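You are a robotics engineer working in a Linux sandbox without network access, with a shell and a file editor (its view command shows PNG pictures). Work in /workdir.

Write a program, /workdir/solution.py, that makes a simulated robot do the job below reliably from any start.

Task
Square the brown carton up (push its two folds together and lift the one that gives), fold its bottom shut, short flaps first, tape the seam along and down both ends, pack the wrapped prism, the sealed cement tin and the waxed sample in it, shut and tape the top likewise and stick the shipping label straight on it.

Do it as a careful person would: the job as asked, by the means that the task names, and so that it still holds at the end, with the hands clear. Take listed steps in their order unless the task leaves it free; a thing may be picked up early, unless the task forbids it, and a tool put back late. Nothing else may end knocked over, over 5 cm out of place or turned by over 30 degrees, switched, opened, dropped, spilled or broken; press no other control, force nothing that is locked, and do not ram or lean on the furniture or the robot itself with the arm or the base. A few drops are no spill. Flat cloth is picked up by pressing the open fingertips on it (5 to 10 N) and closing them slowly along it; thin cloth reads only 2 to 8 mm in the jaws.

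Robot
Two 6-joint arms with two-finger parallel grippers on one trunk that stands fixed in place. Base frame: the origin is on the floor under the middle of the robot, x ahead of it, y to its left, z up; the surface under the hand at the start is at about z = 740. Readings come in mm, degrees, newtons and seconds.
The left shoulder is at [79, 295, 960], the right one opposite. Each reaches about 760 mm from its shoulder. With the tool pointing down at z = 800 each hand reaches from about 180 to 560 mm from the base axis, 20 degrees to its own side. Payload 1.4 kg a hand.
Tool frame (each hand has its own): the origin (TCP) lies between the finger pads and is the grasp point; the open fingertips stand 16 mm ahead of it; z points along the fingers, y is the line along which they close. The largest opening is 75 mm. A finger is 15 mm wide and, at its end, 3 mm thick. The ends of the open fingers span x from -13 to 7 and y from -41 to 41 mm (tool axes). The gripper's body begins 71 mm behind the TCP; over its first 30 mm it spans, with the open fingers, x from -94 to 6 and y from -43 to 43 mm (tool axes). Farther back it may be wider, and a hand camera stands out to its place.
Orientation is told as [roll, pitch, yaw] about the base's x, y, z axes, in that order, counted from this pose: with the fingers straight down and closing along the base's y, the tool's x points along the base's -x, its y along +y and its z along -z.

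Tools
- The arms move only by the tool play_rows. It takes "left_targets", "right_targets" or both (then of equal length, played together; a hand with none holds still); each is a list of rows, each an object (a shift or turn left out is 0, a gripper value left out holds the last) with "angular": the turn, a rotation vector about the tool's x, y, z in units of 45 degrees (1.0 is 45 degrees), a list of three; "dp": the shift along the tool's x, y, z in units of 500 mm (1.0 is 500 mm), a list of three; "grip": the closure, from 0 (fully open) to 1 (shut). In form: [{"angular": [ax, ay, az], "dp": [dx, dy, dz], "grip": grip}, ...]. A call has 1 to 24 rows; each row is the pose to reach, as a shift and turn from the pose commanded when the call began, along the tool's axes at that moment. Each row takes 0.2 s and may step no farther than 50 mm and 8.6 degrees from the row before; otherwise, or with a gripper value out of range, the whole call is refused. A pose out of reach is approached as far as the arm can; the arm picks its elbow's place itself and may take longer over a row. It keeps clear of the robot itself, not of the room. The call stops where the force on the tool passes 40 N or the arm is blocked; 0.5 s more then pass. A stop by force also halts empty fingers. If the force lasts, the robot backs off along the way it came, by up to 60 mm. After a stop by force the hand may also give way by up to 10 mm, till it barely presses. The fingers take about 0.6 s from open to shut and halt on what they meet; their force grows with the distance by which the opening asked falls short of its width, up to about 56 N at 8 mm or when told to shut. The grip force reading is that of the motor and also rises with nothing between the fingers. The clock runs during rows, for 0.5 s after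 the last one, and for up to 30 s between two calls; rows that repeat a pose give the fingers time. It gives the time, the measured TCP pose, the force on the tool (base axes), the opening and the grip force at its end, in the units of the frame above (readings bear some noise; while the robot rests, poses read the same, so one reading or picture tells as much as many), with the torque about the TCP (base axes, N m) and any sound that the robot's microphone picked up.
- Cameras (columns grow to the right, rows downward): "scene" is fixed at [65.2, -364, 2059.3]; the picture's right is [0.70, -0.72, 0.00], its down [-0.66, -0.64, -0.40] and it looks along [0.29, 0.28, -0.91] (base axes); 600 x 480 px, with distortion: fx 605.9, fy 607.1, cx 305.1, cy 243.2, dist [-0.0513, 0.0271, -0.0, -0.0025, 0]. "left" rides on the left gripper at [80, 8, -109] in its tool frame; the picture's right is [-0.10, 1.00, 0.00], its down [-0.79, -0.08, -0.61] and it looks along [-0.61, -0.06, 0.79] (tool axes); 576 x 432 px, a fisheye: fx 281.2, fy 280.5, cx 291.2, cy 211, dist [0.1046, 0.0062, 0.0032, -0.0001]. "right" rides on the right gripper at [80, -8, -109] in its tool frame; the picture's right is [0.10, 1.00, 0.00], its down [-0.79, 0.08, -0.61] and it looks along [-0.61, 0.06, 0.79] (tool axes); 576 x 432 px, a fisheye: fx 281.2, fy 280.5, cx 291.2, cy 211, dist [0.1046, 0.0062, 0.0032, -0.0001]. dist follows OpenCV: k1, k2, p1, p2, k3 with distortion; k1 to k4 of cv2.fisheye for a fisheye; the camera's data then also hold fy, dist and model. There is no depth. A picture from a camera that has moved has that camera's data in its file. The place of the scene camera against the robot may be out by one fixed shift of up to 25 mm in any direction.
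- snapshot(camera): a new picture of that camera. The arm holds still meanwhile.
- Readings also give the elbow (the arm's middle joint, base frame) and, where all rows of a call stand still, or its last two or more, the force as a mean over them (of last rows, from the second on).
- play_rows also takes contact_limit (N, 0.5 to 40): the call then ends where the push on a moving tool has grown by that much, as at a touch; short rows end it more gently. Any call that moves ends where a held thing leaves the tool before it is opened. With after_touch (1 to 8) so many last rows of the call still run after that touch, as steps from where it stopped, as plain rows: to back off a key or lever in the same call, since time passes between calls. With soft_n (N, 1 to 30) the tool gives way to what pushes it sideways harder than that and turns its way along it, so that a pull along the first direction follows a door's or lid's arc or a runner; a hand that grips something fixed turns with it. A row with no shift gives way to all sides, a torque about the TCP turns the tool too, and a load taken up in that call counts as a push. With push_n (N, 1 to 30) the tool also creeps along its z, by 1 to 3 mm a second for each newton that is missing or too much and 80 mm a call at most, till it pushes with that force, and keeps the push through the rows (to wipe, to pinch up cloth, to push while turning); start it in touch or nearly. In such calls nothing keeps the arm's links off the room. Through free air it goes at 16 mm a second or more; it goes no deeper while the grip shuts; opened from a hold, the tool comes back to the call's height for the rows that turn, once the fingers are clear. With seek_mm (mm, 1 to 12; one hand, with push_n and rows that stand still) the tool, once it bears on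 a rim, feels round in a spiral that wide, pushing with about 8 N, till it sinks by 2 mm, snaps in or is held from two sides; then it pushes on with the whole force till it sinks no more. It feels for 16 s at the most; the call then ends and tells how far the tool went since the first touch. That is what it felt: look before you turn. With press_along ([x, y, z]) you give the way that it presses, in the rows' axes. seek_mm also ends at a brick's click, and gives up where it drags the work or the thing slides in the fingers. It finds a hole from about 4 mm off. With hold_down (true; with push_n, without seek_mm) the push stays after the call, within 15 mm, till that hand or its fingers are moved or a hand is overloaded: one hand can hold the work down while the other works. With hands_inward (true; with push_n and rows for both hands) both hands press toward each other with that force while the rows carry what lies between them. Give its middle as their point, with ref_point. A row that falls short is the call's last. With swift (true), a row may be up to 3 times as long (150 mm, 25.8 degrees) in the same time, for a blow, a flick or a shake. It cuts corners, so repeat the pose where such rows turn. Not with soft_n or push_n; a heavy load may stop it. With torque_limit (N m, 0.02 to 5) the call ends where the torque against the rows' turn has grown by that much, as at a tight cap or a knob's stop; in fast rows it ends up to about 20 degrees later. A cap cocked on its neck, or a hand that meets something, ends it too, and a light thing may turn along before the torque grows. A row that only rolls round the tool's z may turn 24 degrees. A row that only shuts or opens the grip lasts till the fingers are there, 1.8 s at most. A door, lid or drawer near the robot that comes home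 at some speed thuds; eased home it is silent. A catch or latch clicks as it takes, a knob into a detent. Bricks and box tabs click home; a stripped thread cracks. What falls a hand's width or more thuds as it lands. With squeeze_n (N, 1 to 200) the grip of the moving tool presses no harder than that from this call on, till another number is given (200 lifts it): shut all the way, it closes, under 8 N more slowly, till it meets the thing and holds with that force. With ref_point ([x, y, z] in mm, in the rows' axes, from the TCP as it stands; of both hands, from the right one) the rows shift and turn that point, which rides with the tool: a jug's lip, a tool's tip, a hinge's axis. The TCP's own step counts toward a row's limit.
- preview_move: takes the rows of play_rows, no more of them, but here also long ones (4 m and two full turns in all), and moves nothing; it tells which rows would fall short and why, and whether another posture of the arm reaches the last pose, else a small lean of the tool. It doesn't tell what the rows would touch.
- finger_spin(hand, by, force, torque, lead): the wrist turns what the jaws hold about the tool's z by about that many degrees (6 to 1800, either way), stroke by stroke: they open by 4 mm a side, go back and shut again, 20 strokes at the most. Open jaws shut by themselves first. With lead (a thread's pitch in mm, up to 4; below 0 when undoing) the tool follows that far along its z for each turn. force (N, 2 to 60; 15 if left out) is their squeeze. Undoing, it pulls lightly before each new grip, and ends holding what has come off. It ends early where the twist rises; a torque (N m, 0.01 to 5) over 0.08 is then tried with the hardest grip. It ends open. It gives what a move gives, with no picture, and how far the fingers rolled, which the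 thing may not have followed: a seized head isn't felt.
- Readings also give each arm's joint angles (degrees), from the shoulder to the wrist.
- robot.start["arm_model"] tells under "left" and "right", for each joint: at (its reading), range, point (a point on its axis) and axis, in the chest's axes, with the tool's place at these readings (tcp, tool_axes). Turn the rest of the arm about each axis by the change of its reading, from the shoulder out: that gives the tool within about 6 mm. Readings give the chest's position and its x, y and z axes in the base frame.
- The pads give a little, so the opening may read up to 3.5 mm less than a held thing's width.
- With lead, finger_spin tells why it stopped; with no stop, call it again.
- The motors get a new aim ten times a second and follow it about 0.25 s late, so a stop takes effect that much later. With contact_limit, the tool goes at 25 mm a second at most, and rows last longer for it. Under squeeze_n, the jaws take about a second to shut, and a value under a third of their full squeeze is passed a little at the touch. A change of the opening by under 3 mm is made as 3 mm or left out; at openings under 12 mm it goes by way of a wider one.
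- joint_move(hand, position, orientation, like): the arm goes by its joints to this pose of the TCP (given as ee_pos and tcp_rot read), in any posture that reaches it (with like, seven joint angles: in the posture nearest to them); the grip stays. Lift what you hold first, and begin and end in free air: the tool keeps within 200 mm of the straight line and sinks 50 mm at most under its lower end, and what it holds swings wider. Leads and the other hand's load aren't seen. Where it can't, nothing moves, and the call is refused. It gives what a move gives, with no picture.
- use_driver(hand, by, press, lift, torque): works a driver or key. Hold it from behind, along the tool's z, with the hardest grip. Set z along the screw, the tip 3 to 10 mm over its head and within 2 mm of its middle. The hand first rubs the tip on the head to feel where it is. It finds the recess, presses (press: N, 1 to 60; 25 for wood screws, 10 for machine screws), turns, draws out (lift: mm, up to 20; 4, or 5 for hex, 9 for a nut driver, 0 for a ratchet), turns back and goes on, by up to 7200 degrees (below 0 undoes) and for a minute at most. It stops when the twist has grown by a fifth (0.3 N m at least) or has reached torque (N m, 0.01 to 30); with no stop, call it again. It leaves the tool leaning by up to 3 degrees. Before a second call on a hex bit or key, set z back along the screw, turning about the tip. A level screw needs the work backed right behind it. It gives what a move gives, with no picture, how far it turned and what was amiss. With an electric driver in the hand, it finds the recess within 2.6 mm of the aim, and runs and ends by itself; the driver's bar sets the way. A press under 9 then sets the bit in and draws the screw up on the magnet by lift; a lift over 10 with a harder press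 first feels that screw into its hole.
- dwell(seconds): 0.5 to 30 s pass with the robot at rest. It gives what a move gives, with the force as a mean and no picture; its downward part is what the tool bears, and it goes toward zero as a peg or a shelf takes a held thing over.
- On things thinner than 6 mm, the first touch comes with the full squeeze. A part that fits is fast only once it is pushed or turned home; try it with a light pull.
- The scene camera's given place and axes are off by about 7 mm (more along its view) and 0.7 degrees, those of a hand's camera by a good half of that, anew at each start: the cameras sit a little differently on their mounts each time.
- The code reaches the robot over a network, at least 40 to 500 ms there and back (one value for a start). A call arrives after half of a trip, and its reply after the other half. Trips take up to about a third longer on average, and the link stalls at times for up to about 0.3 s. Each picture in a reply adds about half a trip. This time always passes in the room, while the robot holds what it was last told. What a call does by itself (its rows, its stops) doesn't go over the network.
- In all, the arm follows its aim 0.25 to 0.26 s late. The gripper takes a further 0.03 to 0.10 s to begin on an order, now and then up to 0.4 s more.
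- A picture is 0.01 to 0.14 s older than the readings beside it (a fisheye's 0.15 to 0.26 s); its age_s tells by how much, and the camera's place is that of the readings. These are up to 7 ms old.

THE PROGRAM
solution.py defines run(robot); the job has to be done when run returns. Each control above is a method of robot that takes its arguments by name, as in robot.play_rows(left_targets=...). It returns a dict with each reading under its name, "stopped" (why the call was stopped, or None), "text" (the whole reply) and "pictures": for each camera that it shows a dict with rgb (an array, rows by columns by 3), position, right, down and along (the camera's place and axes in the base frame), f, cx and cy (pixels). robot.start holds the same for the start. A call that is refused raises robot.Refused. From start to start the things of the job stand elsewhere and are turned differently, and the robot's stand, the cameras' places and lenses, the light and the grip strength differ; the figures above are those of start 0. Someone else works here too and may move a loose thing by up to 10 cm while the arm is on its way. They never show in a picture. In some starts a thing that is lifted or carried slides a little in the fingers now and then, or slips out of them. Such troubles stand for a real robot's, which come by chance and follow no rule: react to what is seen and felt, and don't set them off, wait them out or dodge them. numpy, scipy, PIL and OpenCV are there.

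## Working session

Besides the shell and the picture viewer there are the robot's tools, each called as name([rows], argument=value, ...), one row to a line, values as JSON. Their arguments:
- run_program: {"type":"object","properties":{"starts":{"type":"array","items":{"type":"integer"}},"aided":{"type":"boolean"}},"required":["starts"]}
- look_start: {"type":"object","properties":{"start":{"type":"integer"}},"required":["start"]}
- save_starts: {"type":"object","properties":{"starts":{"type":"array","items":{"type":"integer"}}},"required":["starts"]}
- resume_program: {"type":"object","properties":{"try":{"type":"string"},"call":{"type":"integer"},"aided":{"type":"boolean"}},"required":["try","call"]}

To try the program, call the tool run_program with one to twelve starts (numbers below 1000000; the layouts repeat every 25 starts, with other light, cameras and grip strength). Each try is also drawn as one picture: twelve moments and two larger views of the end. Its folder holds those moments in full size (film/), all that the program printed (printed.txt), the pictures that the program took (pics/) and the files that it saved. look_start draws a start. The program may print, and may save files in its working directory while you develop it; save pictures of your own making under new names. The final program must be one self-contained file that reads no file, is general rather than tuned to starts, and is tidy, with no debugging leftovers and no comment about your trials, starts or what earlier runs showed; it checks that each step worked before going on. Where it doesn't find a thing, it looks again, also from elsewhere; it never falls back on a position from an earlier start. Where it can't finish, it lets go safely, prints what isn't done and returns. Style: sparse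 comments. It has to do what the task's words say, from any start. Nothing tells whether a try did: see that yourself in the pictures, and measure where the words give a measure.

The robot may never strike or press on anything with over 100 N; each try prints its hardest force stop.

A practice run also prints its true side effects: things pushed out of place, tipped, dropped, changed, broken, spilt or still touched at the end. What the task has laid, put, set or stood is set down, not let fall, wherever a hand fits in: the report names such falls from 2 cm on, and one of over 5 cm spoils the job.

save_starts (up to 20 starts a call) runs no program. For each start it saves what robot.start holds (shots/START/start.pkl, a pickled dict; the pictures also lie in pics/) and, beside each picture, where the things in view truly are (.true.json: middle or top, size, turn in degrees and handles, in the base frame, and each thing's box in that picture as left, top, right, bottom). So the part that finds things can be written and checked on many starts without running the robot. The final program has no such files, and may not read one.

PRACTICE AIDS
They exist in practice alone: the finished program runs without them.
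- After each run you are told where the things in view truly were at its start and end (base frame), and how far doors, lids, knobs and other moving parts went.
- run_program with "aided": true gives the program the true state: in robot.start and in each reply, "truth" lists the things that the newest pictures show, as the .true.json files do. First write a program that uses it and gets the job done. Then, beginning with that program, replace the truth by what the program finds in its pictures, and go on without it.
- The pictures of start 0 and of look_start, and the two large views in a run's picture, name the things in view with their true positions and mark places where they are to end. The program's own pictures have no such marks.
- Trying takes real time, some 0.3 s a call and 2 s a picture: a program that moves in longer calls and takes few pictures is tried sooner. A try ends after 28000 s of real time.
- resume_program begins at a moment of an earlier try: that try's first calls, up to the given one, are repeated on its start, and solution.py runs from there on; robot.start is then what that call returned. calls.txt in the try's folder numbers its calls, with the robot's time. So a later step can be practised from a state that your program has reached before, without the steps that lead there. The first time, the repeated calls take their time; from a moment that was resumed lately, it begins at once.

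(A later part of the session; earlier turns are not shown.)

```bash
cd /workdir && ls && cat src/70_tape.py
```

```text
__pycache__
brief.sh
crop.py
dev.py
dry.py
dryall.sh
ed.py
ends.sh
exp
final.sh
final_candidate_1.py
final_candidate_2.py
final_candidate_3.py
final_candidate_4.py
final_candidate_5.py
final_candidate_6.py
final_candidate_7.py
final_candidate_8.py
lay
mk.sh
mont.py
old
pics
py.sh
runs
shots
show.sh
solution.py
src
start0
v
zoom.py


ROLLER, ROLLER_RADIUS = vec(236, -35, 0), 12.0
END, FIRST, CUT, SLIDE = HALF[0] + ROLLER_RADIUS, -56.0, -57.0, 44.0
GUN_TILTS = (0, 8, 15, 22)
STATIONS = [(-END - 30, FIRST, 92), (-END, FIRST, 92), (-END, 12, 92), (-55, 12, 85), (15, 12, 63), (85, 12, 42),
            (END, 10, 36), (END, CUT, 36), (END, CUT, 60), (END + 25, CUT, 60)]


def on_top(x):
    return x, 12, np.interp(x, (-92, -42, 90), (90, 83, 42))


class Stroke:
    """The gun's way over the seam. A step is the roller's x and z, the gun's slope, and its push along x and z."""

    def __init__(self, rig, B, grasp):
        self.rig, self.arm, self.grasp = rig, rig.arm["right"], grasp
        self.S = B @ pose((0, 0, LID), rz(180))
        self.step = vec(-END - 30, FIRST, 92, 0, 0)
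        self.brink = next((x for x in range(40, 90, 5) if rig.inland(apply(self.S, (x, 0, 0))) < 20), 90)

    def gun(self, x, z, slope):
        R = np.column_stack([(-cosd(slope), 0, -sind(slope)), (-sind(slope), 0, cosd(slope)), (0, 1, 0)])
        return self.S @ place((x, 0, z), R, ROLLER)

    def hand(self, x, z, slope):
        return self.gun(x, z, slope) @ self.grasp

    def wrench(self, step):
        force = self.S[:3, 0] * step[3] + UP * step[4]
        return np.r_[force, np.cross(apply(self.gun(*step[:3]), ROLLER) - self.hand(*step[:3])[:3, 3], force) / 1000]

    def roller(self):
        return apply(inv(self.S) @ self.arm.now @ inv(self.grasp), ROLLER)

    def learn(self, off):
        """Takes note that the roller truly lies so far from where it is reckoned."""
        self.grasp = pose(-(self.grasp @ inv(self.arm.now) @ self.S)[:3, :3] @ off) @ self.grasp

    def check_hold(self):
        """Sees by the hub of the roll how the gun has slid or sagged in the fingers, and allows for that."""
        def slid(x):
            return turned(pose(x[:3]), ry(x[3]), arm.grasp[:3, 3])

        arm, view = self.arm, self.rig.look("right")
        view.hide(NOTHING)
        x, _, agreed = fit_outline(lambda x: placed({"red": Gun.looks["red"][1:]}, arm.now @ inv(arm.grasp) @ slid(x)),
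                                   vec(5, 3, 2, 5), [view], (18, 10, 6, 3, 2))
        log("   hold", x, round(agreed, 2))  # dev
        require(agreed > 0.4 and abs(x[3]) < 20, "the tape gun has slipped in the fingers")
        upright, self.grasp = pose(ROLLER - apply(slid(x), ROLLER)) @ self.grasp, inv(slid(x)) @ self.grasp
        if min(arm.solve(self.hand(*key))[1] for key in STATIONS) < 2:
            self.grasp = upright
        arm.hold(arm.held, inv(slid(x)) @ arm.grasp)

    def go(self, *keys, mm=7.0, rest=1):
        """Gives the number of times that the tape was heard coming off the roll."""
        steps, rips = [], self.rig.heard.count("rip")
        for key in map(np.array, keys):
            d = key - self.step
            steps += list(np.linspace(self.step, key, 1 + max(1, math.ceil(max(norm(d[:2]) / mm, abs(d[2]) / 3, norm(d[3:]) / 2))))[1:])
            self.step = key
        self.rig.run({"right": [self.hand(*s[:3]) for s in steps]}, push={"right": [self.wrench(s) for s in steps]}, rest=rest)
        log("   gun", ints(self.step), "at", ints(self.roller()), "F", ints(self.arm.force @ self.S[:3, :3]))  # dev
        behind, above = self.roller()[::2] - self.step[:2]
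        require(abs(above) < 25 and abs(behind) < (80 if self.step[0] > 110 else 30), "the tape gun has been held up")
        return self.rig.heard.count("rip") - rips

    def bulk(self, *keys):
        return [Balls(np.vstack([self.arm.bulk(self.arm.solve(self.hand(*key))[0], Gun.width).balls, moved(self.gun(*key), Gun.balls)]))
                for key in keys]


def stroke_for(rig, B, things):
    """The best tilt of the hand on the gun for taping the carton there."""
    strokes = [(abs(tilt - 8) / 8, Stroke(rig, B, Gun.grasp(tilt))) for tilt in GUN_TILTS]
    tight = min(room(moved(strokes[0][1].gun(*key), Gun.balls), things) for key in STATIONS)
    options = [(cost + max(0, 30 - tight) / 2 + (90 - s.brink) / 5, [s.hand(*key) for key in STATIONS], s.grasp)
               for cost, s in strokes if tight > 8]
    return choose(rig, "right", options, things + [carton_body(B, top=LID)], Gun.width)


def steadying(rig, stroke, things):
    """Where the left hand can wait for the gun to pass, and then hold the carton down."""
    S, left, dice = stroke.S, rig.arm["left"], rig.dice()
    passing = stroke.bulk(*map(on_top, (-55, -10, 35)))
    ending = stroke.bulk(on_top(stroke.brink - 3), (END, CUT, 36), (END + 20, CUT, 60))
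    body = [Box(S, (-HALF[0], -HALF[1], -200), (HALF[0], HALF[1], 0))]

    def options():
        for _ in range(900):
            R = leaning(dice, unit(S[:3, 1] * 0.4 - UP), 30)
            x, y = dice.uniform((max(-55, stroke.brink - 110), -60), (stroke.brink - 60, -25))
            T = tip_on(apply(S, (x, y, 0)), R, -UP)
            wait = shifted(T, UP * 25 + S[:3, 1] * (-105 - y))
            q, spare = left.solve(wait)
            if spare > 2 and rig.inland(apply(S, (x, y, 0))) > 20 and room(left.balls(q, 0), passing) > 20:
                yield 10 * (1 + R[2, 2]) - x / 15 - y / 8, [wait, (T, body)], (wait, T)
    return choose(rig, "left", itertools.islice(options(), 60), things + ending, 0, clear=30, least=12)


def taping_cost(rig, B, things):
    """That takes in what follows: steadying the light carton and turning it over, or labelling the full one."""
    things = rig.things(rig.carton, rig.gun, *rig.items)
    cost, grasp = stroke_for(rig, B, things)
    bottom = [lambda: steadying(rig, Stroke(rig, B, grasp), things)[0] / 2, lambda: tipping_cost(rig, B, things) / 2]
    slid = B @ pose((SLIDE + 8, 0, 0))
    top = [lambda: max(0, 10 - room(moved(slid, wire(rig.carton.boxes)), things)), lambda: min(30, label_cost(rig, slid, things) / 3)]
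    return total_of(lambda: cost, lambda: pin_for(rig, B, things)[0], *(bottom if rig.carton.lower == OPEN else top))


def gun_mover(rig, goal):
    gun, things = rig.gun, rig.things(rig.gun, *rig.items)
    return min((hold_for(rig, h, gun, gun.grasps(), gun.T, blend(gun.T, goal, 0.5), goal, things=things) + (h,) for h in HANDS),
               key=lambda plan: plan[0])


def free_gun(rig, *places):
    """Moves the items away from these places of the gun, and from where the jaws take its handle."""
    balls = np.vstack([Gun.balls + (0, 0, 0, 8), (35, 0, 0, 48)])
    make_room(rig, [rig.carton.T], *[Balls(moved(T, balls)) for T in places])


def move_gun(rig, goal):
    """Slides the gun over the table, or carries it where something is in the way."""
    gun, (_, grasp, hand) = rig.gun, gun_mover(rig, goal)
    require(grasp is not None, "the tape gun is out of reach")
    free_gun(rig, gun.T, goal)
    apart = [min(gun.distance(blend(gun.T, goal, t), other) for other in rig.loose(gun)) for t in np.linspace(0, 1, 9)]
    take(rig, hand, gun, grasp)
    if min(apart) < min(5, apart[0] - 3):
        rig.go(hand, from_above(rig.arm[hand].goal)[0], mm=12)
        bring_over(rig, hand, goal)
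    set_down(rig, hand, goal)
    rig.find(gun, [rig.look("scene"), rig.look(hand)])


def swivel(flip, angle):
    """A hold near the end of the gun's handle, with the fingers at this angle to it."""
    return place((-30, 0, 0), ry(angle) @ axes((1, 0, 0), y=(0, flip, 0)), (-3, 0, 0))


def reared(T, rise):
    """The pose of the lying gun once its handle has been raised about the roller's end."""
    return turned(T, rotvec(np.cross(UP, T[:3, 0]) * rise), apply(T, (248, 0, 0)) - UP * 25)


def turning_over(rig):
    """Raises the gun's handle, letting it swivel in a light grip, rolls the gun over, and lays it down roller first."""
    gun, things, dice, side = rig.gun, rig.things(rig.gun), rig.dice(), round(rig.gun.T[2, 2])
    places = [gun.at(*dice.normal((*gun.home[:2, 3], 10), (90, 90, 40))) for _ in range(600)]
    places = [(footing(rig, gun, T) + np.dot(gap(T, gun.home), (0.03, 0.06)), T) for T in places]

    def rising(flip, tilt, count):
        poses = [reared(gun.T, 35 * t) @ swivel(flip, side * np.interp(t, (0, 1), (90 - tilt, 20))) for t in np.linspace(0, 1, count)]
        return poses + [shifted(poses[-1], UP * 50)]

    def sinking(flip, tilt, T, count):
        return [reared(T, rise) @ swivel(flip, side * np.interp(rise, (0, 50, 66), (tilt - 90, 20, 36))) for rise in np.linspace(66, 0, count)]

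    def plan(hand, flip):
        up = choose(rig, hand, [(0, rising(flip, tilt, 3), tilt) for tilt in (35, 20, 0)], things, 48, least=4)
        options = [(cost, sinking(flip, tilt, T, 5), (tilt, T)) for cost, T in places if cost + up[0] < math.inf for tilt in (35, 15)]
        down = choose(rig, hand, options, things, 48)
        return up[0] + down[0], (hand, flip, up[1], down[1])

    def move():
        hand, flip, tilt, (last_tilt, goal) = way
        log("turn over", hand, flip, tilt, last_tilt, where(gun.T), "to", where(goal), round(cost))  # dev
        arm, up, down = rig.arm[hand], rising(flip, tilt, 16), sinking(flip, last_tilt, goal, 30)
        take(rig, hand, gun, inv(gun.T) @ up[0])
        arm.hold(gun)
        rig.grip(hand, arm.opening - 1.8)
        rig.run({hand: up[:-1]}, push={hand: UP * gun.weight / 2})
        trace(rig, f"reared {arm.opening} {DEV.get('last', {}).get(hand + '_finger_force')}")  # dev
        rig.grip(hand, 0)
        require(gun.fills(arm.opening), "the tape gun has slipped out of the fingers")
        arm.hold(gun, swivel(flip, side * 20))
        rig.go(hand, up[-1], mm=10)
        rig.travel(hand, down[0], things, margin=35, speed=0.6)
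        trace(rig, "rolled")  # dev
        arm.hold(gun)
        rig.run({hand: down}, push={hand: [UP * force for force in np.linspace(gun.weight, -2, len(down))]})
        trace(rig, "sunk")  # dev
        arm.hold(gun, inv(goal) @ down[-1])
        set_down(rig, hand, goal)
        rig.survey()

    cost, way = cheapest(itertools.starmap(plan, itertools.product(HANDS, (1, -1))))
    return way and move


def gun_stage(rig, goal):
    """The last pose, if any, on the way to the goal to which the wrist can turn the gun at once."""
    gun = rig.gun
    stages = (blend(gun.T @ pose(gun.middle), goal @ pose(gun.middle), t) @ pose(-gun.middle) for t in (1, 0.75, 0.5, 0.3))
    return next((T for T in stages if gun_mover(rig, T)[0] < 70 and all(gun.distance(T, t) > 0 for t in rig.loose(gun, *rig.items))), None)


def advance_gun(rig, goal):
    stage = gun_stage(rig, goal)
    if stage is None:
        draw(rig, rig.gun, lambda T: gap(T, goal)[0] / 5)
    else:
        move_gun(rig, stage)


def right_gun(rig):
    """If the gun has fallen on its other side, brings it to where it can be turned over, and does so."""
    gun = rig.gun
    for nearer in (0, 0, 0, 20, 40, 60, 80):
        if gun.T[2, 2] > 0:
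            return
        move = turning_over(rig)
        if move:
            move()
        else:
            advance_gun(rig, place(apply(gun.home, gun.middle) - (nearer, 0, 2), rx(180), gun.middle))
    raise Trouble("the tape gun lies on its wrong side")


def return_gun(rig):
    """Brings the gun to its place, in stages if need be."""
    gun = rig.gun
    right_gun(rig)
    for _ in range(7):
        mm, deg = (38, 22) if gun_stage(rig, gun.home) is None else (22, 15)
        if norm(apply(gun.T, gun.middle) - apply(gun.home, gun.middle)) < mm and close(gun, gun.home, mm + 13, deg):
            return
        advance_gun(rig, gun.home)
    raise Trouble("the tape gun is not back in its place")


def ready_gun(rig, grasp):
    """Turns the gun till the wrist can take it as the taping needs."""
    gun = rig.gun

    def cost(T):
        return hold_for(rig, "right", gun, [(0, grasp)], T, turned(T, rz(-5), T[:3, 3]), things=rig.things(gun, *rig.items))[0]

    for patience in (12, 30, 60):
        if cost(gun.T) > patience:
            there, goal = find_place(gun.at, [(*gun.home[:2, 3], heading(gun.home) + 30)], (25, 25, 12), lambda T: footing(rig, gun, T, rig.items, 15),
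                                     lambda T: total_of(lambda: 2 * cost(T), lambda: gun_mover(rig, T)[0]))
            log("gun", where(gun.T), round(min(999, cost(gun.T))), "to", goal is not None and where(goal), round(min(there, 999)))  # dev
            if goal is None:
                return_gun(rig)
            elif cost(goal) + 6 < cost(gun.T):
                move_gun(rig, goal)
    free_gun(rig, gun.T)
    require(hold_for(rig, "right", gun, [(0, grasp)], gun.T)[0] < math.inf, "the tape gun cannot be taken")


def put_gun_down(rig):
    """Lays the gun where it was taken, or near there if the carton has come too close."""
    gun, arm = rig.gun, rig.arm["right"]

    def ground(T):
        return 0 if min(gun.distance(T, other) for other in rig.loose(gun)) > 15 and rig.inland(apply(T, gun.middle)) > 40 else math.inf

    def reach(T):
        return 0 if min(arm.solve(P)[1] for P in from_above(T @ arm.grasp)) > 2 else math.inf

    if gun.distance(gun.T, rig.carton) < 15:
        gun.T = cheapest([(99, gun.T), find_place(gun.at, [(*gun.T[:2, 3], heading(gun.T))], (15, 15, 8), ground, reach)])[1]
    bring_over(rig, "right", gun.T)
    set_down(rig, "right", gun.T)


def tape(rig):
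    """Shuts the long flaps and runs the gun up one end, along the seam and down the other end."""
    carton, right = rig.carton, rig.arm["right"]
    right_gun(rig)
    position(rig, taping_cost, taping_place(carton), dragging if carton.upper == SHUT else carrying, 70)
    B, things = carton.T, rig.things(carton, rig.gun)
    grasp, pin = stroke_for(rig, B, things)[1], pin_for(rig, B, things)[1]
    require(grasp is not None and pin, "the seam is out of reach")
    steady = steadying(rig, Stroke(rig, B, grasp), things)[1] if carton.lower == OPEN else None
    ready_gun(rig, grasp)
    take(rig, "right", rig.gun, grasp)
    rig.go("right", shifted(right.goal, UP * 90), mm=12)
    pin_flaps(rig, pin)
    run_seam(rig, Stroke(rig, B, right.grasp), things + [carton_body(B, top=LID)], steady)
    put_gun_down(rig)
    require(taped(carton, rig.review()[:1], SEAM), "there is no tape on the seam")
    carton.tapings += 1
    # The bottom's first end faces away from both hands; that the tape took there has been heard.
    if carton.lower != OPEN:
        check_end(rig, "right", 1, (265, -110, 160))
    check_end(rig, "left", -1, (-270, 0, 190))
    rig.park()


def check_end(rig, hand, end, eye):
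    """Makes sure, from near the eye, that the tape goes down an end wall."""
    carton, wall = rig.carton, vec(end * HALF[0], 0, 10)
    views = rig.peek(hand, apply(carton.T, wall), apply(carton.T, eye))
    facing = [view for view in views if end * unit(apply(inv(carton.T), view.T[:3, 3]) - wall)[0] > 0.35]
    tail = [(wall[0], 0, LID - down) for down in range(10, 53 if carton.tapings < 3 else 38)]
    log("   end", end, [(ints(e), round(unit(e - wall)[0], 2)) for view in views for e in [apply(inv(carton.T), view.T[:3, 3])]])  # dev
    require(taped(carton, facing, tail), "the tape does not reach down an end")


def taping_place(carton):
    return [(450, -100, -30) if carton.lower == OPEN else (480, -170, -60)]


def run_seam(rig, stroke, things, steady):
    left = rig.arm["left"]
    rig.travel("right", stroke.hand(*stroke.step[:3]), things, speed=0.7)
    stroke.check_hold()
    stroke.go((-END, FIRST, 92, 0, 0), (-END, FIRST, 92, 6.5, 0), rest=3)
    stroke.learn(vec(-END - stroke.roller()[0], 0, 0))
    rips = stroke.go((-END, -36, 92, 6.5, 1), mm=1.5)
    rips += stroke.go((-END, -8, 92, 6.5, 1), (-END, 2, 92, 3, 1), (-END + 3, 18, 91, 0.5, 0), (-98, 19, 90, 0.5, 0), mm=5)
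    require(rips, "the tape has not taken on the first end")
    stroke.go((-95, 12, 90, 0.5, 0), (-92, 12, 90, 0.5, -4), (-85, 12, 89, 0.5, -7), (-42, 12, 83, 0.5, -7))
    rig.carton.fold(SHUT)
    trace(rig, "on")  # dev
    rig.run({"left": [left.aim] * 3}, push={"left": [-UP * 12, -UP * 6, UP * 0]})
    rig.go("left", shifted(left.goal, UP * 25 + stroke.S[:3, 0] * 20))
    rig.travel("left", steady[0] if steady else rig.parks["left"], things, opening=0 if steady else 75)
    stroke.check_hold()
    if steady:
        stroke.go((*on_top(stroke.brink), 0.5, -7))
        rig.go("left", shifted(steady[1], UP * 20))
        rig.go("left", steady[1], mm=7)
        rig.run({"left": [steady[1]] * 4}, push={"left": [-UP * force for force in (4, 8, 13, 18)]})
    stroke.go((*on_top(90), 0.5, -7))
    stroke.check_hold()
    stroke.learn(UP * (9.5 - stroke.roller()[2]))
    trace(rig, "held")  # dev
    stroke.go((106, 12, 38, 0.5, -6), (114, 13, 36, 0, 0), (END, 10, 36, 0, 0), (END, -12, 36, 0, -1), mm=5)
    stroke.go((END - 6, -14, 36, -3.5, -1), mm=2, rest=2)
    # The tape takes only under a firm push. The full carton cannot be held here, so the roller keeps it sliding.
    push, slide = (-8, 0) if steady else (-4.7, SLIDE)
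    wall = np.clip(stroke.roller()[0] + 1, END - 16, END)
    for z, ahead in ((-18, 0.27), (-30, 0.4), (-41, 0.58), (-49, 0.8), (CUT, 1)):
        stroke.go((wall - slide * ahead, z, 36, push, -1), mm=1.5)
    stroke.go((wall - slide, CUT, 60, -3.5, -1))
    rig.carton.T = rig.carton.T @ pose((wall - stroke.roller()[0], 0, 0))
    stroke.go((wall - slide, CUT, 60, 0, 0), (END + 25, CUT, 60, 0, 0))
    trace(rig, f"cut {rips}")  # dev
    if steady:
        rig.run({"left": [steady[1]] * 3}, push={"left": [-UP * 12, -UP * 6, UP * 0]})
        rig.go("left", shifted(steady[1], UP * 20), steady[0])
        rig.park("left")


def taped(carton, views, line):
    """Whether a line shows tape, which even through its gloss is redder than the card beside it, wherever it is in view."""
    bare = 0
    for view in views:
        px = view.project(apply(carton.T, np.array(line)[:, None] + np.outer((0, -8, 8, -56, -44, 44, 56), (0, 1, 0))))
        redness = np.where(view.sample(px, view.clear) > 0.9, view.sample(px, tones(view)) @ (1, -2.5, 0), np.nan)
        redness = redness[np.isfinite(redness[:, :3]).all(1) & (np.isfinite(redness[:, 3:]).sum(1) > 1)]
        contrast = np.array([np.abs(row[:3] - np.nanmedian(row[3:])).max() for row in redness])
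        log("   tape", "".join(str(int(min(9, 10 * c))) for c in contrast))  # dev
        bare += (contrast < max(0.09, np.median(contrast) / 2)).sum() if len(contrast) else 0
    return bare < 3
```

```bash
cd /workdir && ls runs/155_start146 runs/155_start146/film | head -60; cat exp/e_drop.py; cat final.sh; cat mk.sh
```

```text
runs/155_start146:
calls.txt
drop3.pkl
drop4.pkl
film
film.png
log.txt
mark5.pkl
pics
printed.txt
solution.py
views.z

runs/155_start146/film:
00_690s.png
01_713s.png
02_771s.png
03_810s.png
04_845s.png
05_883s.png
06_915s.png
07_958s.png
08_1000s.png
09_1040s.png
10_1076s.png
11_1114s.png
def gunlog(rig,note):
    rig.look('scene'); rig.look('right'); t=DEV['truth'].get('red tape gun'); log('@',note,where(rig.gun.T),round(rig.gun.T[2,2]),'true',t and (ints(t['centre']),t['yaw'],ints(t['handles'][0])),f"#{DEV['n']}")
_seam=run_seam; FR=[.45,.7,.95,.6]
def run_seam(rig,stroke,things,steady):
    if not FR: return _seam(rig,stroke,things,steady)
    f=FR.pop(0); run=Rig.run
    def cut(self,paths,*a,**k):
        Rig.run=run; p=paths['right']; p=p[:max(2,round(len(p)*f))]
        run(self,{'right':p},{'right':[0]*(len(p)-2)+[50]*2},rest=3); G=self.arm['right'].now@inv(self.arm['right'].grasp)
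        log('@ drop',ints(apply(G,Gun.middle)),G[2,:3]); self.grip('right',0); raise Trouble('DROPPED')
    Rig.run=cut; rig.travel('right',stroke.hand(*stroke.step[:3]),things,speed=.7)
_right=right_gun
def right_gun(rig):
    open(f'drop{len(FR)}.pkl','wb').write(freeze(rig,k=5,n=DEV['n'])); log('@ at',DEV['n']); gunlog(rig,'lies'); _right(rig)
#!/bin/bash
# final.sh -> solution.py without development lines; lists unused / undefined names
cd /workdir
cat src/[1-8]*.py | grep -v '# dev$' > solution.py
python3 - <<'PY'
import ast, builtins, re, collections
s=open('solution.py').read(); t=ast.parse(s)
words=collections.Counter(re.findall(r'[A-Za-z_]\w*',s))
defs=set()
for n in ast.walk(t):
    if isinstance(n,(ast.FunctionDef,ast.ClassDef)): defs.add(n.name)
    elif isinstance(n,ast.Name) and isinstance(n.ctx,ast.Store): defs.add(n.id)
    elif isinstance(n,ast.arg): defs.add(n.arg)
    elif isinstance(n,ast.alias): defs.add((n.asname or n.name).split('.')[0])
    elif isinstance(n,ast.ExceptHandler) and n.name: defs.add(n.name)
    elif isinstance(n,ast.Attribute) and isinstance(n.ctx,ast.Store): defs.add(n.attr)
print('unused',sorted(d for d in defs if words[d]<2 and d not in('run','__init__')))
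print('undefined',sorted({n.id for n in ast.walk(t) if isinstance(n,ast.Name) and n.id not in defs and not hasattr(builtins,n.id)}))
print(len(s.splitlines()),'lines, longest',max(map(len,s.splitlines())))
PY
#!/bin/bash
# mk.sh LAST_STEP [markK.pkl [experiment.py]] -> solution.py (dev build)
cd /workdir
cat src/[1-8]*.py exp/common.py exp/lib.py > solution.py; echo "LAST=${1:-99}" >> solution.py
[ -n "$2" ] && python3 -c "import base64,zlib;print('SAVED='+repr(base64.b64encode(zlib.compress(open('$2','rb').read()))))" >> solution.py
[ -n "$3" ] && cat $3 >> solution.py; python3 -m py_compile solution.py
```

```bash
cd /workdir && ./final.sh && cp solution.py final_candidate_9.py && sed -n '/^class Gun/,/^class [A-Z][a-z]*(/p' src/48_things.py; sed -n '/^class Thing/,/^class Carton/p' src/48_things.py; cat src/55_cell.py; ls runs/155_start146/pics | tail -30; tail -40 runs/155_start146/log.txt
```

```text
unused []
undefined []
3092 lines, longest 152
class Gun(Thing):
    """The tape gun. Its origin is in the handle, x points toward the roller, z out of the roll's bare side, which belongs on top."""

    name, hint, height, width, weight, middle = "tape gun", "red", 29, 22, 4.2, vec(115, 15, 0)
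    looks = {"red": [block((-59, -11, -16), (72, 11, 16)), cylinder(128, 26, 38, 24, 25)], "card": [cylinder(128, 26, 55, -24, 24)]}
    boxes = (((-60, -12, -29), (75, 12, 17)), ((72, -30, -29), (184, 82, 29)), ((180, -48, -29), (248, 10, 29)))
    balls = np.array([(x, 0, 0, 19) for x in (-50, -20, 10, 40, 65)]
                     + [(128 + 30 * cosd(t), 26 + 30 * sind(t), 0, 33) for t in range(0, 360, 45)]
                     + [(x, y, z, 15) for x, y in ((236, -35), (215, -20), (190, -15)) for z in (-15, 15)], float)
    crown, home = vec(128, 26, 25), None

    def stances(self):
        return [self.at(0, 0, 0), self.at(0, 0, 0) @ pose(-UP * 2, rx(180))]

    def outline(self, T):
        """On its other side, its plate hides the hub."""
        return placed(self.looks if T[2, 2] > 0 else {**self.looks, "red": self.looks["red"][:1]}, T)

    def fills(self, opening):
        """Leaning jaws take the handle by its edges."""
        return 16 < opening < 38

    @staticmethod
    def grasp(tilt):
        """The hold for taping, with the camera over the roll."""
        return pose((55, 0, -8), ry(-tilt) @ axes(-UP, x=(1, 0, 0)))

    def grasps(self):
        top = pose(R=rx(180 * (self.T[2, 2] < 0)))
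        ways = [(0, 18 - tilt / 2, tilt, -1) for tilt in (0, 15, 30, 40)] + [(8, 18 + 1.5 * tilt, tilt, -1) for tilt in (-15, -30)]
        ways += [(6, 35 + min(0, 2 * tilt), tilt, 1) for tilt in (-25, 0, 20)]
        return [(fee + abs(tilt) / 8 + abs(lean), top @ pose((x, 0, -4), rx(lean) @ ry(-tilt) @ axes(-UP, x=(side, 0, 0))))
                for fee, x, tilt, side in ways for lean in (0, -13, 13, -26, 26)]


class Feeder(Thing):
class Thing:
    """Something on the table. `looks` gives its convex solids by colour, `hint` the colour to search for, `period` its symmetry."""

    T, loose, handled, height, period, middle, main_parts = None, True, False, 0, 360, vec(0, 0, 0), 1

    def at(self, x, y, yaw):
        return on_table(x, y, yaw, self.height)

    def stances(self):
        """The ways in which it may rest on the table."""
        return [self.at(0, 0, 0)]

    def outline(self, T):
        """Its solids by colour, at the pose T."""
        return placed(self.looks, T)

    def body(self, T=None):
        return [Box(self.T if T is None else T, *box) for box in self.boxes]

    def distance(self, T, other):
        """How far from another thing it would be at the pose T."""
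        return min(room(moved(T, wire(self.boxes)), other.body()), room(moved(other.T, wire(other.boxes)), self.body(T)))


class Blank(Thing):
    """The carton till it is square. Its origin lies under the middle of its lowest wall; the top flaps point along +y."""

    name, hint, weight, middle, main_parts = "carton", "card", 1.5, vec(75, 0, 0), 4

    def __init__(self, corner=0):
        self.tries = 0
        self.open_to(corner)

    @staticmethod
    def solids(corner):
        if corner < 6:
            walls = [(-110, 0), (110, 0), (260, 5), (260, 13), (40, 13), (-110, 7)]
            short = [(-107, 0), (110, 0), (257, 6), (257, 13), (40, 12), (-107, 6)]
            return {"card": [slab(walls, HEIGHT / 2), slab(short, RIM - 4),
                             block((-107, -RIM, 0), (107, RIM, CARD)), block((43, -RIM, 9), (257, RIM, 13))]}
        x, rise = LENGTH / 2 + CARD * sind(corner), vec(WIDTH * cosd(corner), WIDTH * sind(corner) + 2 * CARD)
        folds = np.array([(-x, 0), (x, 0), (x, 0) + rise, (-x, 0) + rise])
        inner = folds + (rise / 2 - folds) * 0.04
        return {"card": [slab([folds[k - 1], folds[k], inner[k], inner[k - 1]], RIM - 4 * (1 - k % 2)) for k in range(4)]}

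    def open_to(self, corner):
        self.corner, self.looks = corner, self.solids(corner)
        corners = np.vstack(self.looks["card"])
        self.boxes = ((tuple(corners.min(0)), tuple(corners.max(0))),)


class Carton(Thing):


WORK_SPACE = np.array(list(itertools.product(range(340, 581, 80), range(-300, 101, 100), (TABLE, TABLE + 125, TABLE + 250))))
LOW_THINGS = Box(pose(), (0, -900, 0), (900, 900, TABLE + 60))


def close(thing, T, mm, degrees):
    shift, turn = gap(thing.T, T)
    return shift < mm and (turn < degrees or not thing.period)


def parking(hand, swing):
    """Where a hand waits with its arm swung outward by so many degrees, its camera toward the work."""
    yaw = min(40 if hand == "left" else 20, 90 - swing)
    return pose(arm_base(hand) + rz(-SIDE[hand] * swing) @ (260, 0, 35), rz(SIDE[hand] * yaw) @ DOWN_AXES)


def hidden(points, eye, balls):
    """The share of the points that the balls hide from the eye."""
    rays, to = points - eye, balls[:, :3] - eye
    return (rays @ to.T > np.outer(np.linalg.norm(rays, axis=1), np.sqrt(np.maximum((to ** 2).sum(1) - (balls[:, 3] + 8) ** 2, 0)))).any(1).mean()


class Cell(Rig):
    """The robot, and what it knows of the things before it."""

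    def __init__(self, robot):
        super().__init__(robot)
        self.carton, self.leaflet, self.gun, self.feeder, self.label = Blank(), Leaflet(), Gun(), Feeder(), Label()
        self.items = [Item(0, "wrapped prism", "blue", "blue", 4000, 160, 40, 4.5),
                      Item(1, "sealed cement tin", "warm", "yellow", 500, 54, 54, 1.4),
                      Item(2, "waxed sample", "red", "red", 1800, 50, 50, 1.4)]
        self.table, self.guesses, self.moves = None, [], []
        self.packer = self.tin_end = None
        self.parks = {"left": parking("left", 22), "right": parking("right", 30)}
        self.setbacks = 0

    def dice(self):
        """Random numbers that repeat, so that a plan found once is found again, until something goes wrong."""
        return np.random.default_rng(self.setbacks)

    def loose(self, *but):
        return [t for t in (self.carton, self.leaflet, self.gun, self.feeder, *self.items) if t.loose and t.T is not None and t not in but]

    def watched(self, *but):
        """The loose things that are kept track of; without its label, the feeder is too plain for that."""
        return self.loose(*but, None if self.label.grasp is None else self.feeder)

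    def things(self, *but):
        return [body for thing in self.loose(*but) for body in thing.body()]

    def inland(self, point):
        """How far a point lies inside the table's edge."""
        return cv2.pointPolygonTest(self.table, (float(point[0]), float(point[1])), True)

    def park(self, *hands):
        away = [h for h in hands or HANDS if max(gap(self.arm[h].goal, self.parks[h])) > 5]
        for h in sorted(away, key=lambda h: -self.arm[h].goal[2, 3]):
            self.travel(h, self.parks[h], self.things(), opening=None if self.arm[h].held else 75)

    def clear_view(self, scene):
        """Chooses a parking place for the right hand that leaves the work in the scene camera's view."""
        arm, eye = self.arm["right"], scene.T[:3, 3]

        def cost(swing):
            balls = arm.bulk(arm.solve(parking("right", swing))[0]).balls
            gun = 0 if self.gun.T is None else hidden(apply(self.gun.T, Gun.balls[:, :3]), eye, balls)
            return swing + 400 * hidden(WORK_SPACE, eye, balls) + 120 * gun

        self.parks["right"] = parking("right", min(range(30, 106, 15), key=cost))

    def overview(self):
        self.park()
        return [self.look(camera) for camera in ("scene", *HANDS)]

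    def outlooks(self, views, thing):
        """These views, then more and more from other places."""
        yield views
        spots = [("left", 480, 150), ("right", 480, -500), ("right", 520, -200), ("left", 620, -50), ("left", 550, 350)]
        if thing.T is not None:
            x, y, _ = apply(thing.T, thing.middle)
            spots = sorted(spots + [(HANDS[int(y < 0)], x, y)], key=lambda spot: math.dist(spot[1:], (x, y)))
        for hand, x, y in spots:
            closer = self.peek(hand, (x, y, TABLE), vec(x - 150, y, TABLE + 380))
            if closer:
                yield [self.look("scene")] + closer
                yield closer

    def peek(self, hand, target, eye):
        """The view, if there is one, of a hand's camera from near the eye."""
        self.park(self.other(hand).hand)
        things = self.things() + [LOW_THINGS]
        q = viewing_posture(self, hand, target, eye, things)
        if q is None:
            return []
        self.travel(hand, q, things, rest=2)
        return [self.look(hand)]

    def find(self, thing, views, *guesses):
        """Looks for a thing where it may be, then all over the table, then from elsewhere."""
        best = (0.0, None)
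        for k, views in enumerate(self.outlooks(views, thing)):
            views = past(views, thing, self.loose(thing))
            score, T = likeliest(track(thing, views, T) for T in (*guesses, thing.T) if T is not None)
            if score < 0.5:
                score, T = likeliest([(score, T)] + [discover(thing, S, views, self.table, self.loose(thing)) for S in thing.stances()])
            dev_found(self, thing, score, T)  # dev
            best = likeliest([best, (score, T)])
            if best[0] > 0.5 - 0.01 * k or (best[0] > 0.4 and thing.T is not None and close(thing, best[1], 8, 4)):
                thing.T = best[1]
                return
        raise Trouble(f"the {thing.name} is not to be found")

    def mistaken(self, thing, T):
        """Whether this very move has been seen before, and a better look has shown that it had not happened."""
        return any(seen is thing and close(thing, before, 8, 4) and gap(T, after)[0] < 10 for seen, before, after in self.moves)

    def follow_things(self, views, *but):
        """Takes note of the things that have been moved, and names them."""
        names = []
        for thing in self.watched(*but):
            middle = apply(thing.T, thing.middle)
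            steep = past([view for view in views if not view.fisheye or unit(view.T[:3, 3] - middle)[2] > 0.6], thing, self.loose(thing))
            if steep and shows(thing, steep, thing.T) > 0.35:
                score, T = track(thing, steep, thing.T)
                sure = score > 0.55 or (thing is self.carton and score > max(0.3, 2 * refine(thing, steep, thing.T, 99)[0]))
                if sure and not close(thing, T, 12 if thing is self.carton else 20, 7) and not self.mistaken(thing, T):
                    self.moves.append((thing, thing.T, T))
                    dev_found(self, thing, score, T, "MOVED")  # dev
                    thing.T = T
                    names.append(thing.name)
        return names

    def find_carton(self, views):
        """As it lies or in one of the guessed poses; till it is square, also how far it stands open."""
        carton = self.carton
        if isinstance(carton, Blank) and carton.T is not None:
            carton.open_to(corner_of(carton, views))
        self.find(carton, views, *self.guesses)
        self.guesses = []
        if abs(wrap(heading(carton.T) + 80)) > 90 if carton.T[2, 2] > 0.9 else carton.T[0, 2] > 0 and carton.upper == carton.lower:
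            carton.T = turned(carton.T, rz(180), apply(carton.T, carton.middle))

    def check_gun(self, views):
        """Unless the gun's red hub shows, it may have fallen on its other side; that takes a closer look."""
        gun = self.gun
        hub, (x, y, z) = apply(gun.T, cylinder(*gun.crown[:2], 25, 24, 25)), apply(gun.T, gun.middle)
        if gun.T[2, 2] < 0 or max(view.sample(view.project(hub), view.clear * share(view, "red")).mean() for view in views) < 0.6:
            views = self.peek(HANDS[int(y < 0)], (x, y, z), vec(x - 150, y, TABLE + 380)) or views
            gun.T = likeliest([(0.45, gun.T)] + [discover(gun, S, views, self.table, self.loose(gun)) for S in gun.stances()])[1]
            log("   gun closer", where(gun.T), round(gun.T[2, 2]))  # dev

    def review(self):
        """Parks the hands and looks at everything again."""
        views = self.overview()
        self.find_carton(views)
        self.follow_things(views, self.carton)
        return views

    def watch(self, *hands):
        """Before a hand closes in: makes sure that nothing has been moved while it was on its way."""
        names = self.follow_things([self.look(camera) for camera in ("scene", *hands)])
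        require(not names, "found elsewhere than expected: " + ", ".join(names))

    def sight(self, hand, thing):
        """A thing's pose as the hand's own camera sees it, which leaves out the error of that arm."""
        views = [self.look("scene"), self.look(hand)]
        names = self.follow_things(views[:1])
        views = past(views, thing, self.loose(thing))
        score, T = track(thing, views[1:], thing.T)
        dev_found(self, thing, score, T, "own")  # dev
        if score < 0.45:
            score, T = refine(thing, views, thing.T, 99)
        require(not names and score > 0.35 and close(thing, T, 28, 12), f"the {(names + [thing.name])[0]} is not where it was")
        return T

    def range_scene(self, scene):
        """A first measure of the scene camera's error along its view, from the sizes of the leaflet and the flat carton."""
        def fit(ahead):
            self.scene_error = pose((0, 0, ahead))
            self.aim_view(scene)
            return sum(discover(thing, thing.at(0, 0, 0), [scene], self.table, [])[0] for thing in (self.leaflet, self.carton))

        fit(max(range(-48, 49, 16), key=fit))

    def calibrate(self):
        """Learns the errors of the arms and cameras from pictures of the flat carton."""
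        for h in HANDS:
            self.resync(h)
        self.go_both(*self.parks.values(), mm=40, opening=dict.fromkeys(HANDS, 75))
        self.clear_view(View(self.robot.start["pictures"]["scene"]))
        views = self.overview()
        self.tints.update({view.camera: table_tone([view]) for view in views})
        self.table, self.carton = table_outline(views[:1], []), Blank()
        self.range_scene(views[0])
        self.find(self.leaflet, views[:1])
        self.find_carton(views[:1])
        things = self.things() + [LOW_THINGS]
        for h in HANDS:
            for q in survey_postures(self, h, apply(self.carton.T, self.carton.middle), things):
                self.travel(h, q, things, rest=2)
                views.append(self.look(h))
            self.travel(h, self.parks[h], things)
        self.tints.update({h: table_tone([view for view in views if view.camera == h]) for h in HANDS})
        adjust(self, views, self.carton)
        log("agree", round(refine(self.carton, views, self.carton.T)[0], 2), self.scene_error[:3, 3])  # dev
        require(refine(self.carton, views, self.carton.T)[0] > 0.85 - 0.03 * self.setbacks, "the pictures of the carton do not agree")
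        score, T = refine(self.carton, [self.look("scene")], self.carton.T, 99)
        require(score > 0.6 and close(self.carton, T, 4, 2), "the carton has been moved")
        self.table = table_outline(views, [apply(self.carton.T, [(x, 0, 0) for x in (-100, 250)])])

    def look_inside(self, item, views=()):
        """Takes note if the item is seen in the carton."""
        B = self.carton.T
        x, y = np.meshgrid(np.arange(-105, 106, 3), np.arange(-70, 71, 3))
        points = np.column_stack([x.ravel(), y.ravel(), np.zeros(x.size)])
        for hand in (None, *HANDS):
            for view in self.peek(hand, B[:3, 3], apply(B, (SIDE[hand] * 70, -20, 330))) if hand else views:
                eye, px = apply(inv(B), view.T[:3, 3]), view.project(apply(B, points))
                through_top = (np.abs(points + (eye - points) * RIM / eye[2])[:, :2] < HALF[:2]).all(1)
                log("   inside", item.name, hand, round(9 * view.sample(px, share(view, item.hint))[through_top].sum()))  # dev
                if 9 * view.sample(px, share(view, item.hint))[through_top].sum() > item.patch / 3:
                    item.loose, item.packed = False, True
                    self.carton.weight += item.weight
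                    return

    def survey(self):
        views = self.overview()
        self.find_carton(views)
        for thing in (self.leaflet, self.gun, self.feeder, *self.items[::-1]):
            if thing in self.items and thing.loose and thing.tries and track(thing, views, thing.T)[0] < 0.5:
                self.look_inside(thing)
            if thing.T is None or thing in self.watched():
                self.find(thing, views)
        if self.gun.home is None:
            self.gun.home = self.gun.T
            self.clear_view(views[0])
            self.packer = "left" if self.inland((450, 260)) > 45 else "right"
            self.tin_end = -SIDE[self.packer]
        elif self.gun.handled:
            self.check_gun(views)
540_right.json
540_right.png
541_scene.json
541_scene.png
542_right.json
542_right.png
545_scene.json
545_scene.png
546_right.json
546_right.png
551_scene.json
551_scene.png
552_left.json
552_left.png
553_right.json
553_right.png
555_right.json
555_right.png
556_scene.json
556_scene.png
558_right.json
558_right.png
559_scene.json
559_scene.png
560_right.json
560_right.png
562_scene.json
562_scene.png
563_right.json
563_right.png
    saw 451 tape gun 0.34 (565 -388 69) err 29 -8 -5 2
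    saw 451 tape gun 0.42 (566 -388 68) err 29 -8 -5 1
    saw 454 tape gun 0.38 (562 -385 68) err 30 -4 -5 1
    saw 454 tape gun 0.53 (566 -383 68) err 33 -6 -5 1
   gun closer (554 -404 58) -1
@ at 457
@ lies (554 -404 58) -1 true ('584 -325 789', 67.0, '547 -411 772') #459
turn over right 1 35 35 (554 -404 58) to (411 -573 14) 9
    own 462 tape gun 0.36 (553 -384 68) err 27 5 -5 1
TROUBLE 462 the tape gun is not where it was ['tape', 'right_gun', 'right_gun', 'move', 'take', 'sight']
    saw 469 tape gun 0.46 (550 -412 53) err ?
    saw 472 tape gun 0.45 (548 -413 57) err -2 -2 -3 -10
    saw 472 tape gun 0.44 (549 -407 65) err 4 0 -5 -2
    saw 476 tape gun 0.60 (545 -414 46) err -3 1 -3 -21
   gun closer (548 -403 66) -1
@ at 478
@ lies (548 -403 66) -1 true ('584 -325 789', 67.0, '547 -411 772') #480
    own 484 tape gun 0.00 (544 -404 69) err 6 5 -5 2
TROUBLE 484 the tape gun is not where it was ['tape', 'right_gun', 'right_gun', 'advance_gun', 'move_gun', 'take', 'sight']
    saw 491 tape gun 0.42 (550 -413 53) err ?
    saw 495 tape gun 0.36 (551 -409 57) err 3 -3 -3 -10
    saw 495 tape gun 0.41 (548 -405 66) err 6 1 -5 -1
    saw 498 tape gun 0.40 (547 -409 59) err 2 1 -3 -8
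    saw 498 tape gun 0.51 (544 -404 65) err 5 5 -5 -2
   gun closer (544 -404 65) -1
@ at 500
@ lies (544 -404 65) -1 true ('584 -325 789', 67.0, '547 -411 772') #502
    own 506 tape gun 0.00 (543 -405 69) err 4 6 -5 2
TROUBLE 506 the tape gun is not where it was ['tape', 'right_gun', 'right_gun', 'advance_gun', 'move_gun', 'take', 'sight']
    saw 513 tape gun 0.42 (550 -413 55) err ?
    saw 516 tape gun 0.38 (554 -397 -120) err 16 -1 -5 173
    saw 516 tape gun 0.43 (548 -405 65) err 6 1 -5 -2
   gun closer (549 -390 -153) 1
@ at 518
@ lies (549 -390 -153) 1 true ('584 -325 789', 67.0, '547 -411 772') #520
position taping_cost (463 -127 -30) here 29
gun (549 -390 -153) 999 to (393 -574 48) 13
    own 523 tape gun 0.00 (548 -387 -152) err 22 9 -3 141
TROUBLE 523 the tape gun is not where it was ['tape', 'ready_gun', 'move_gun', 'take', 'sight']
FAILED taping the bottom
```

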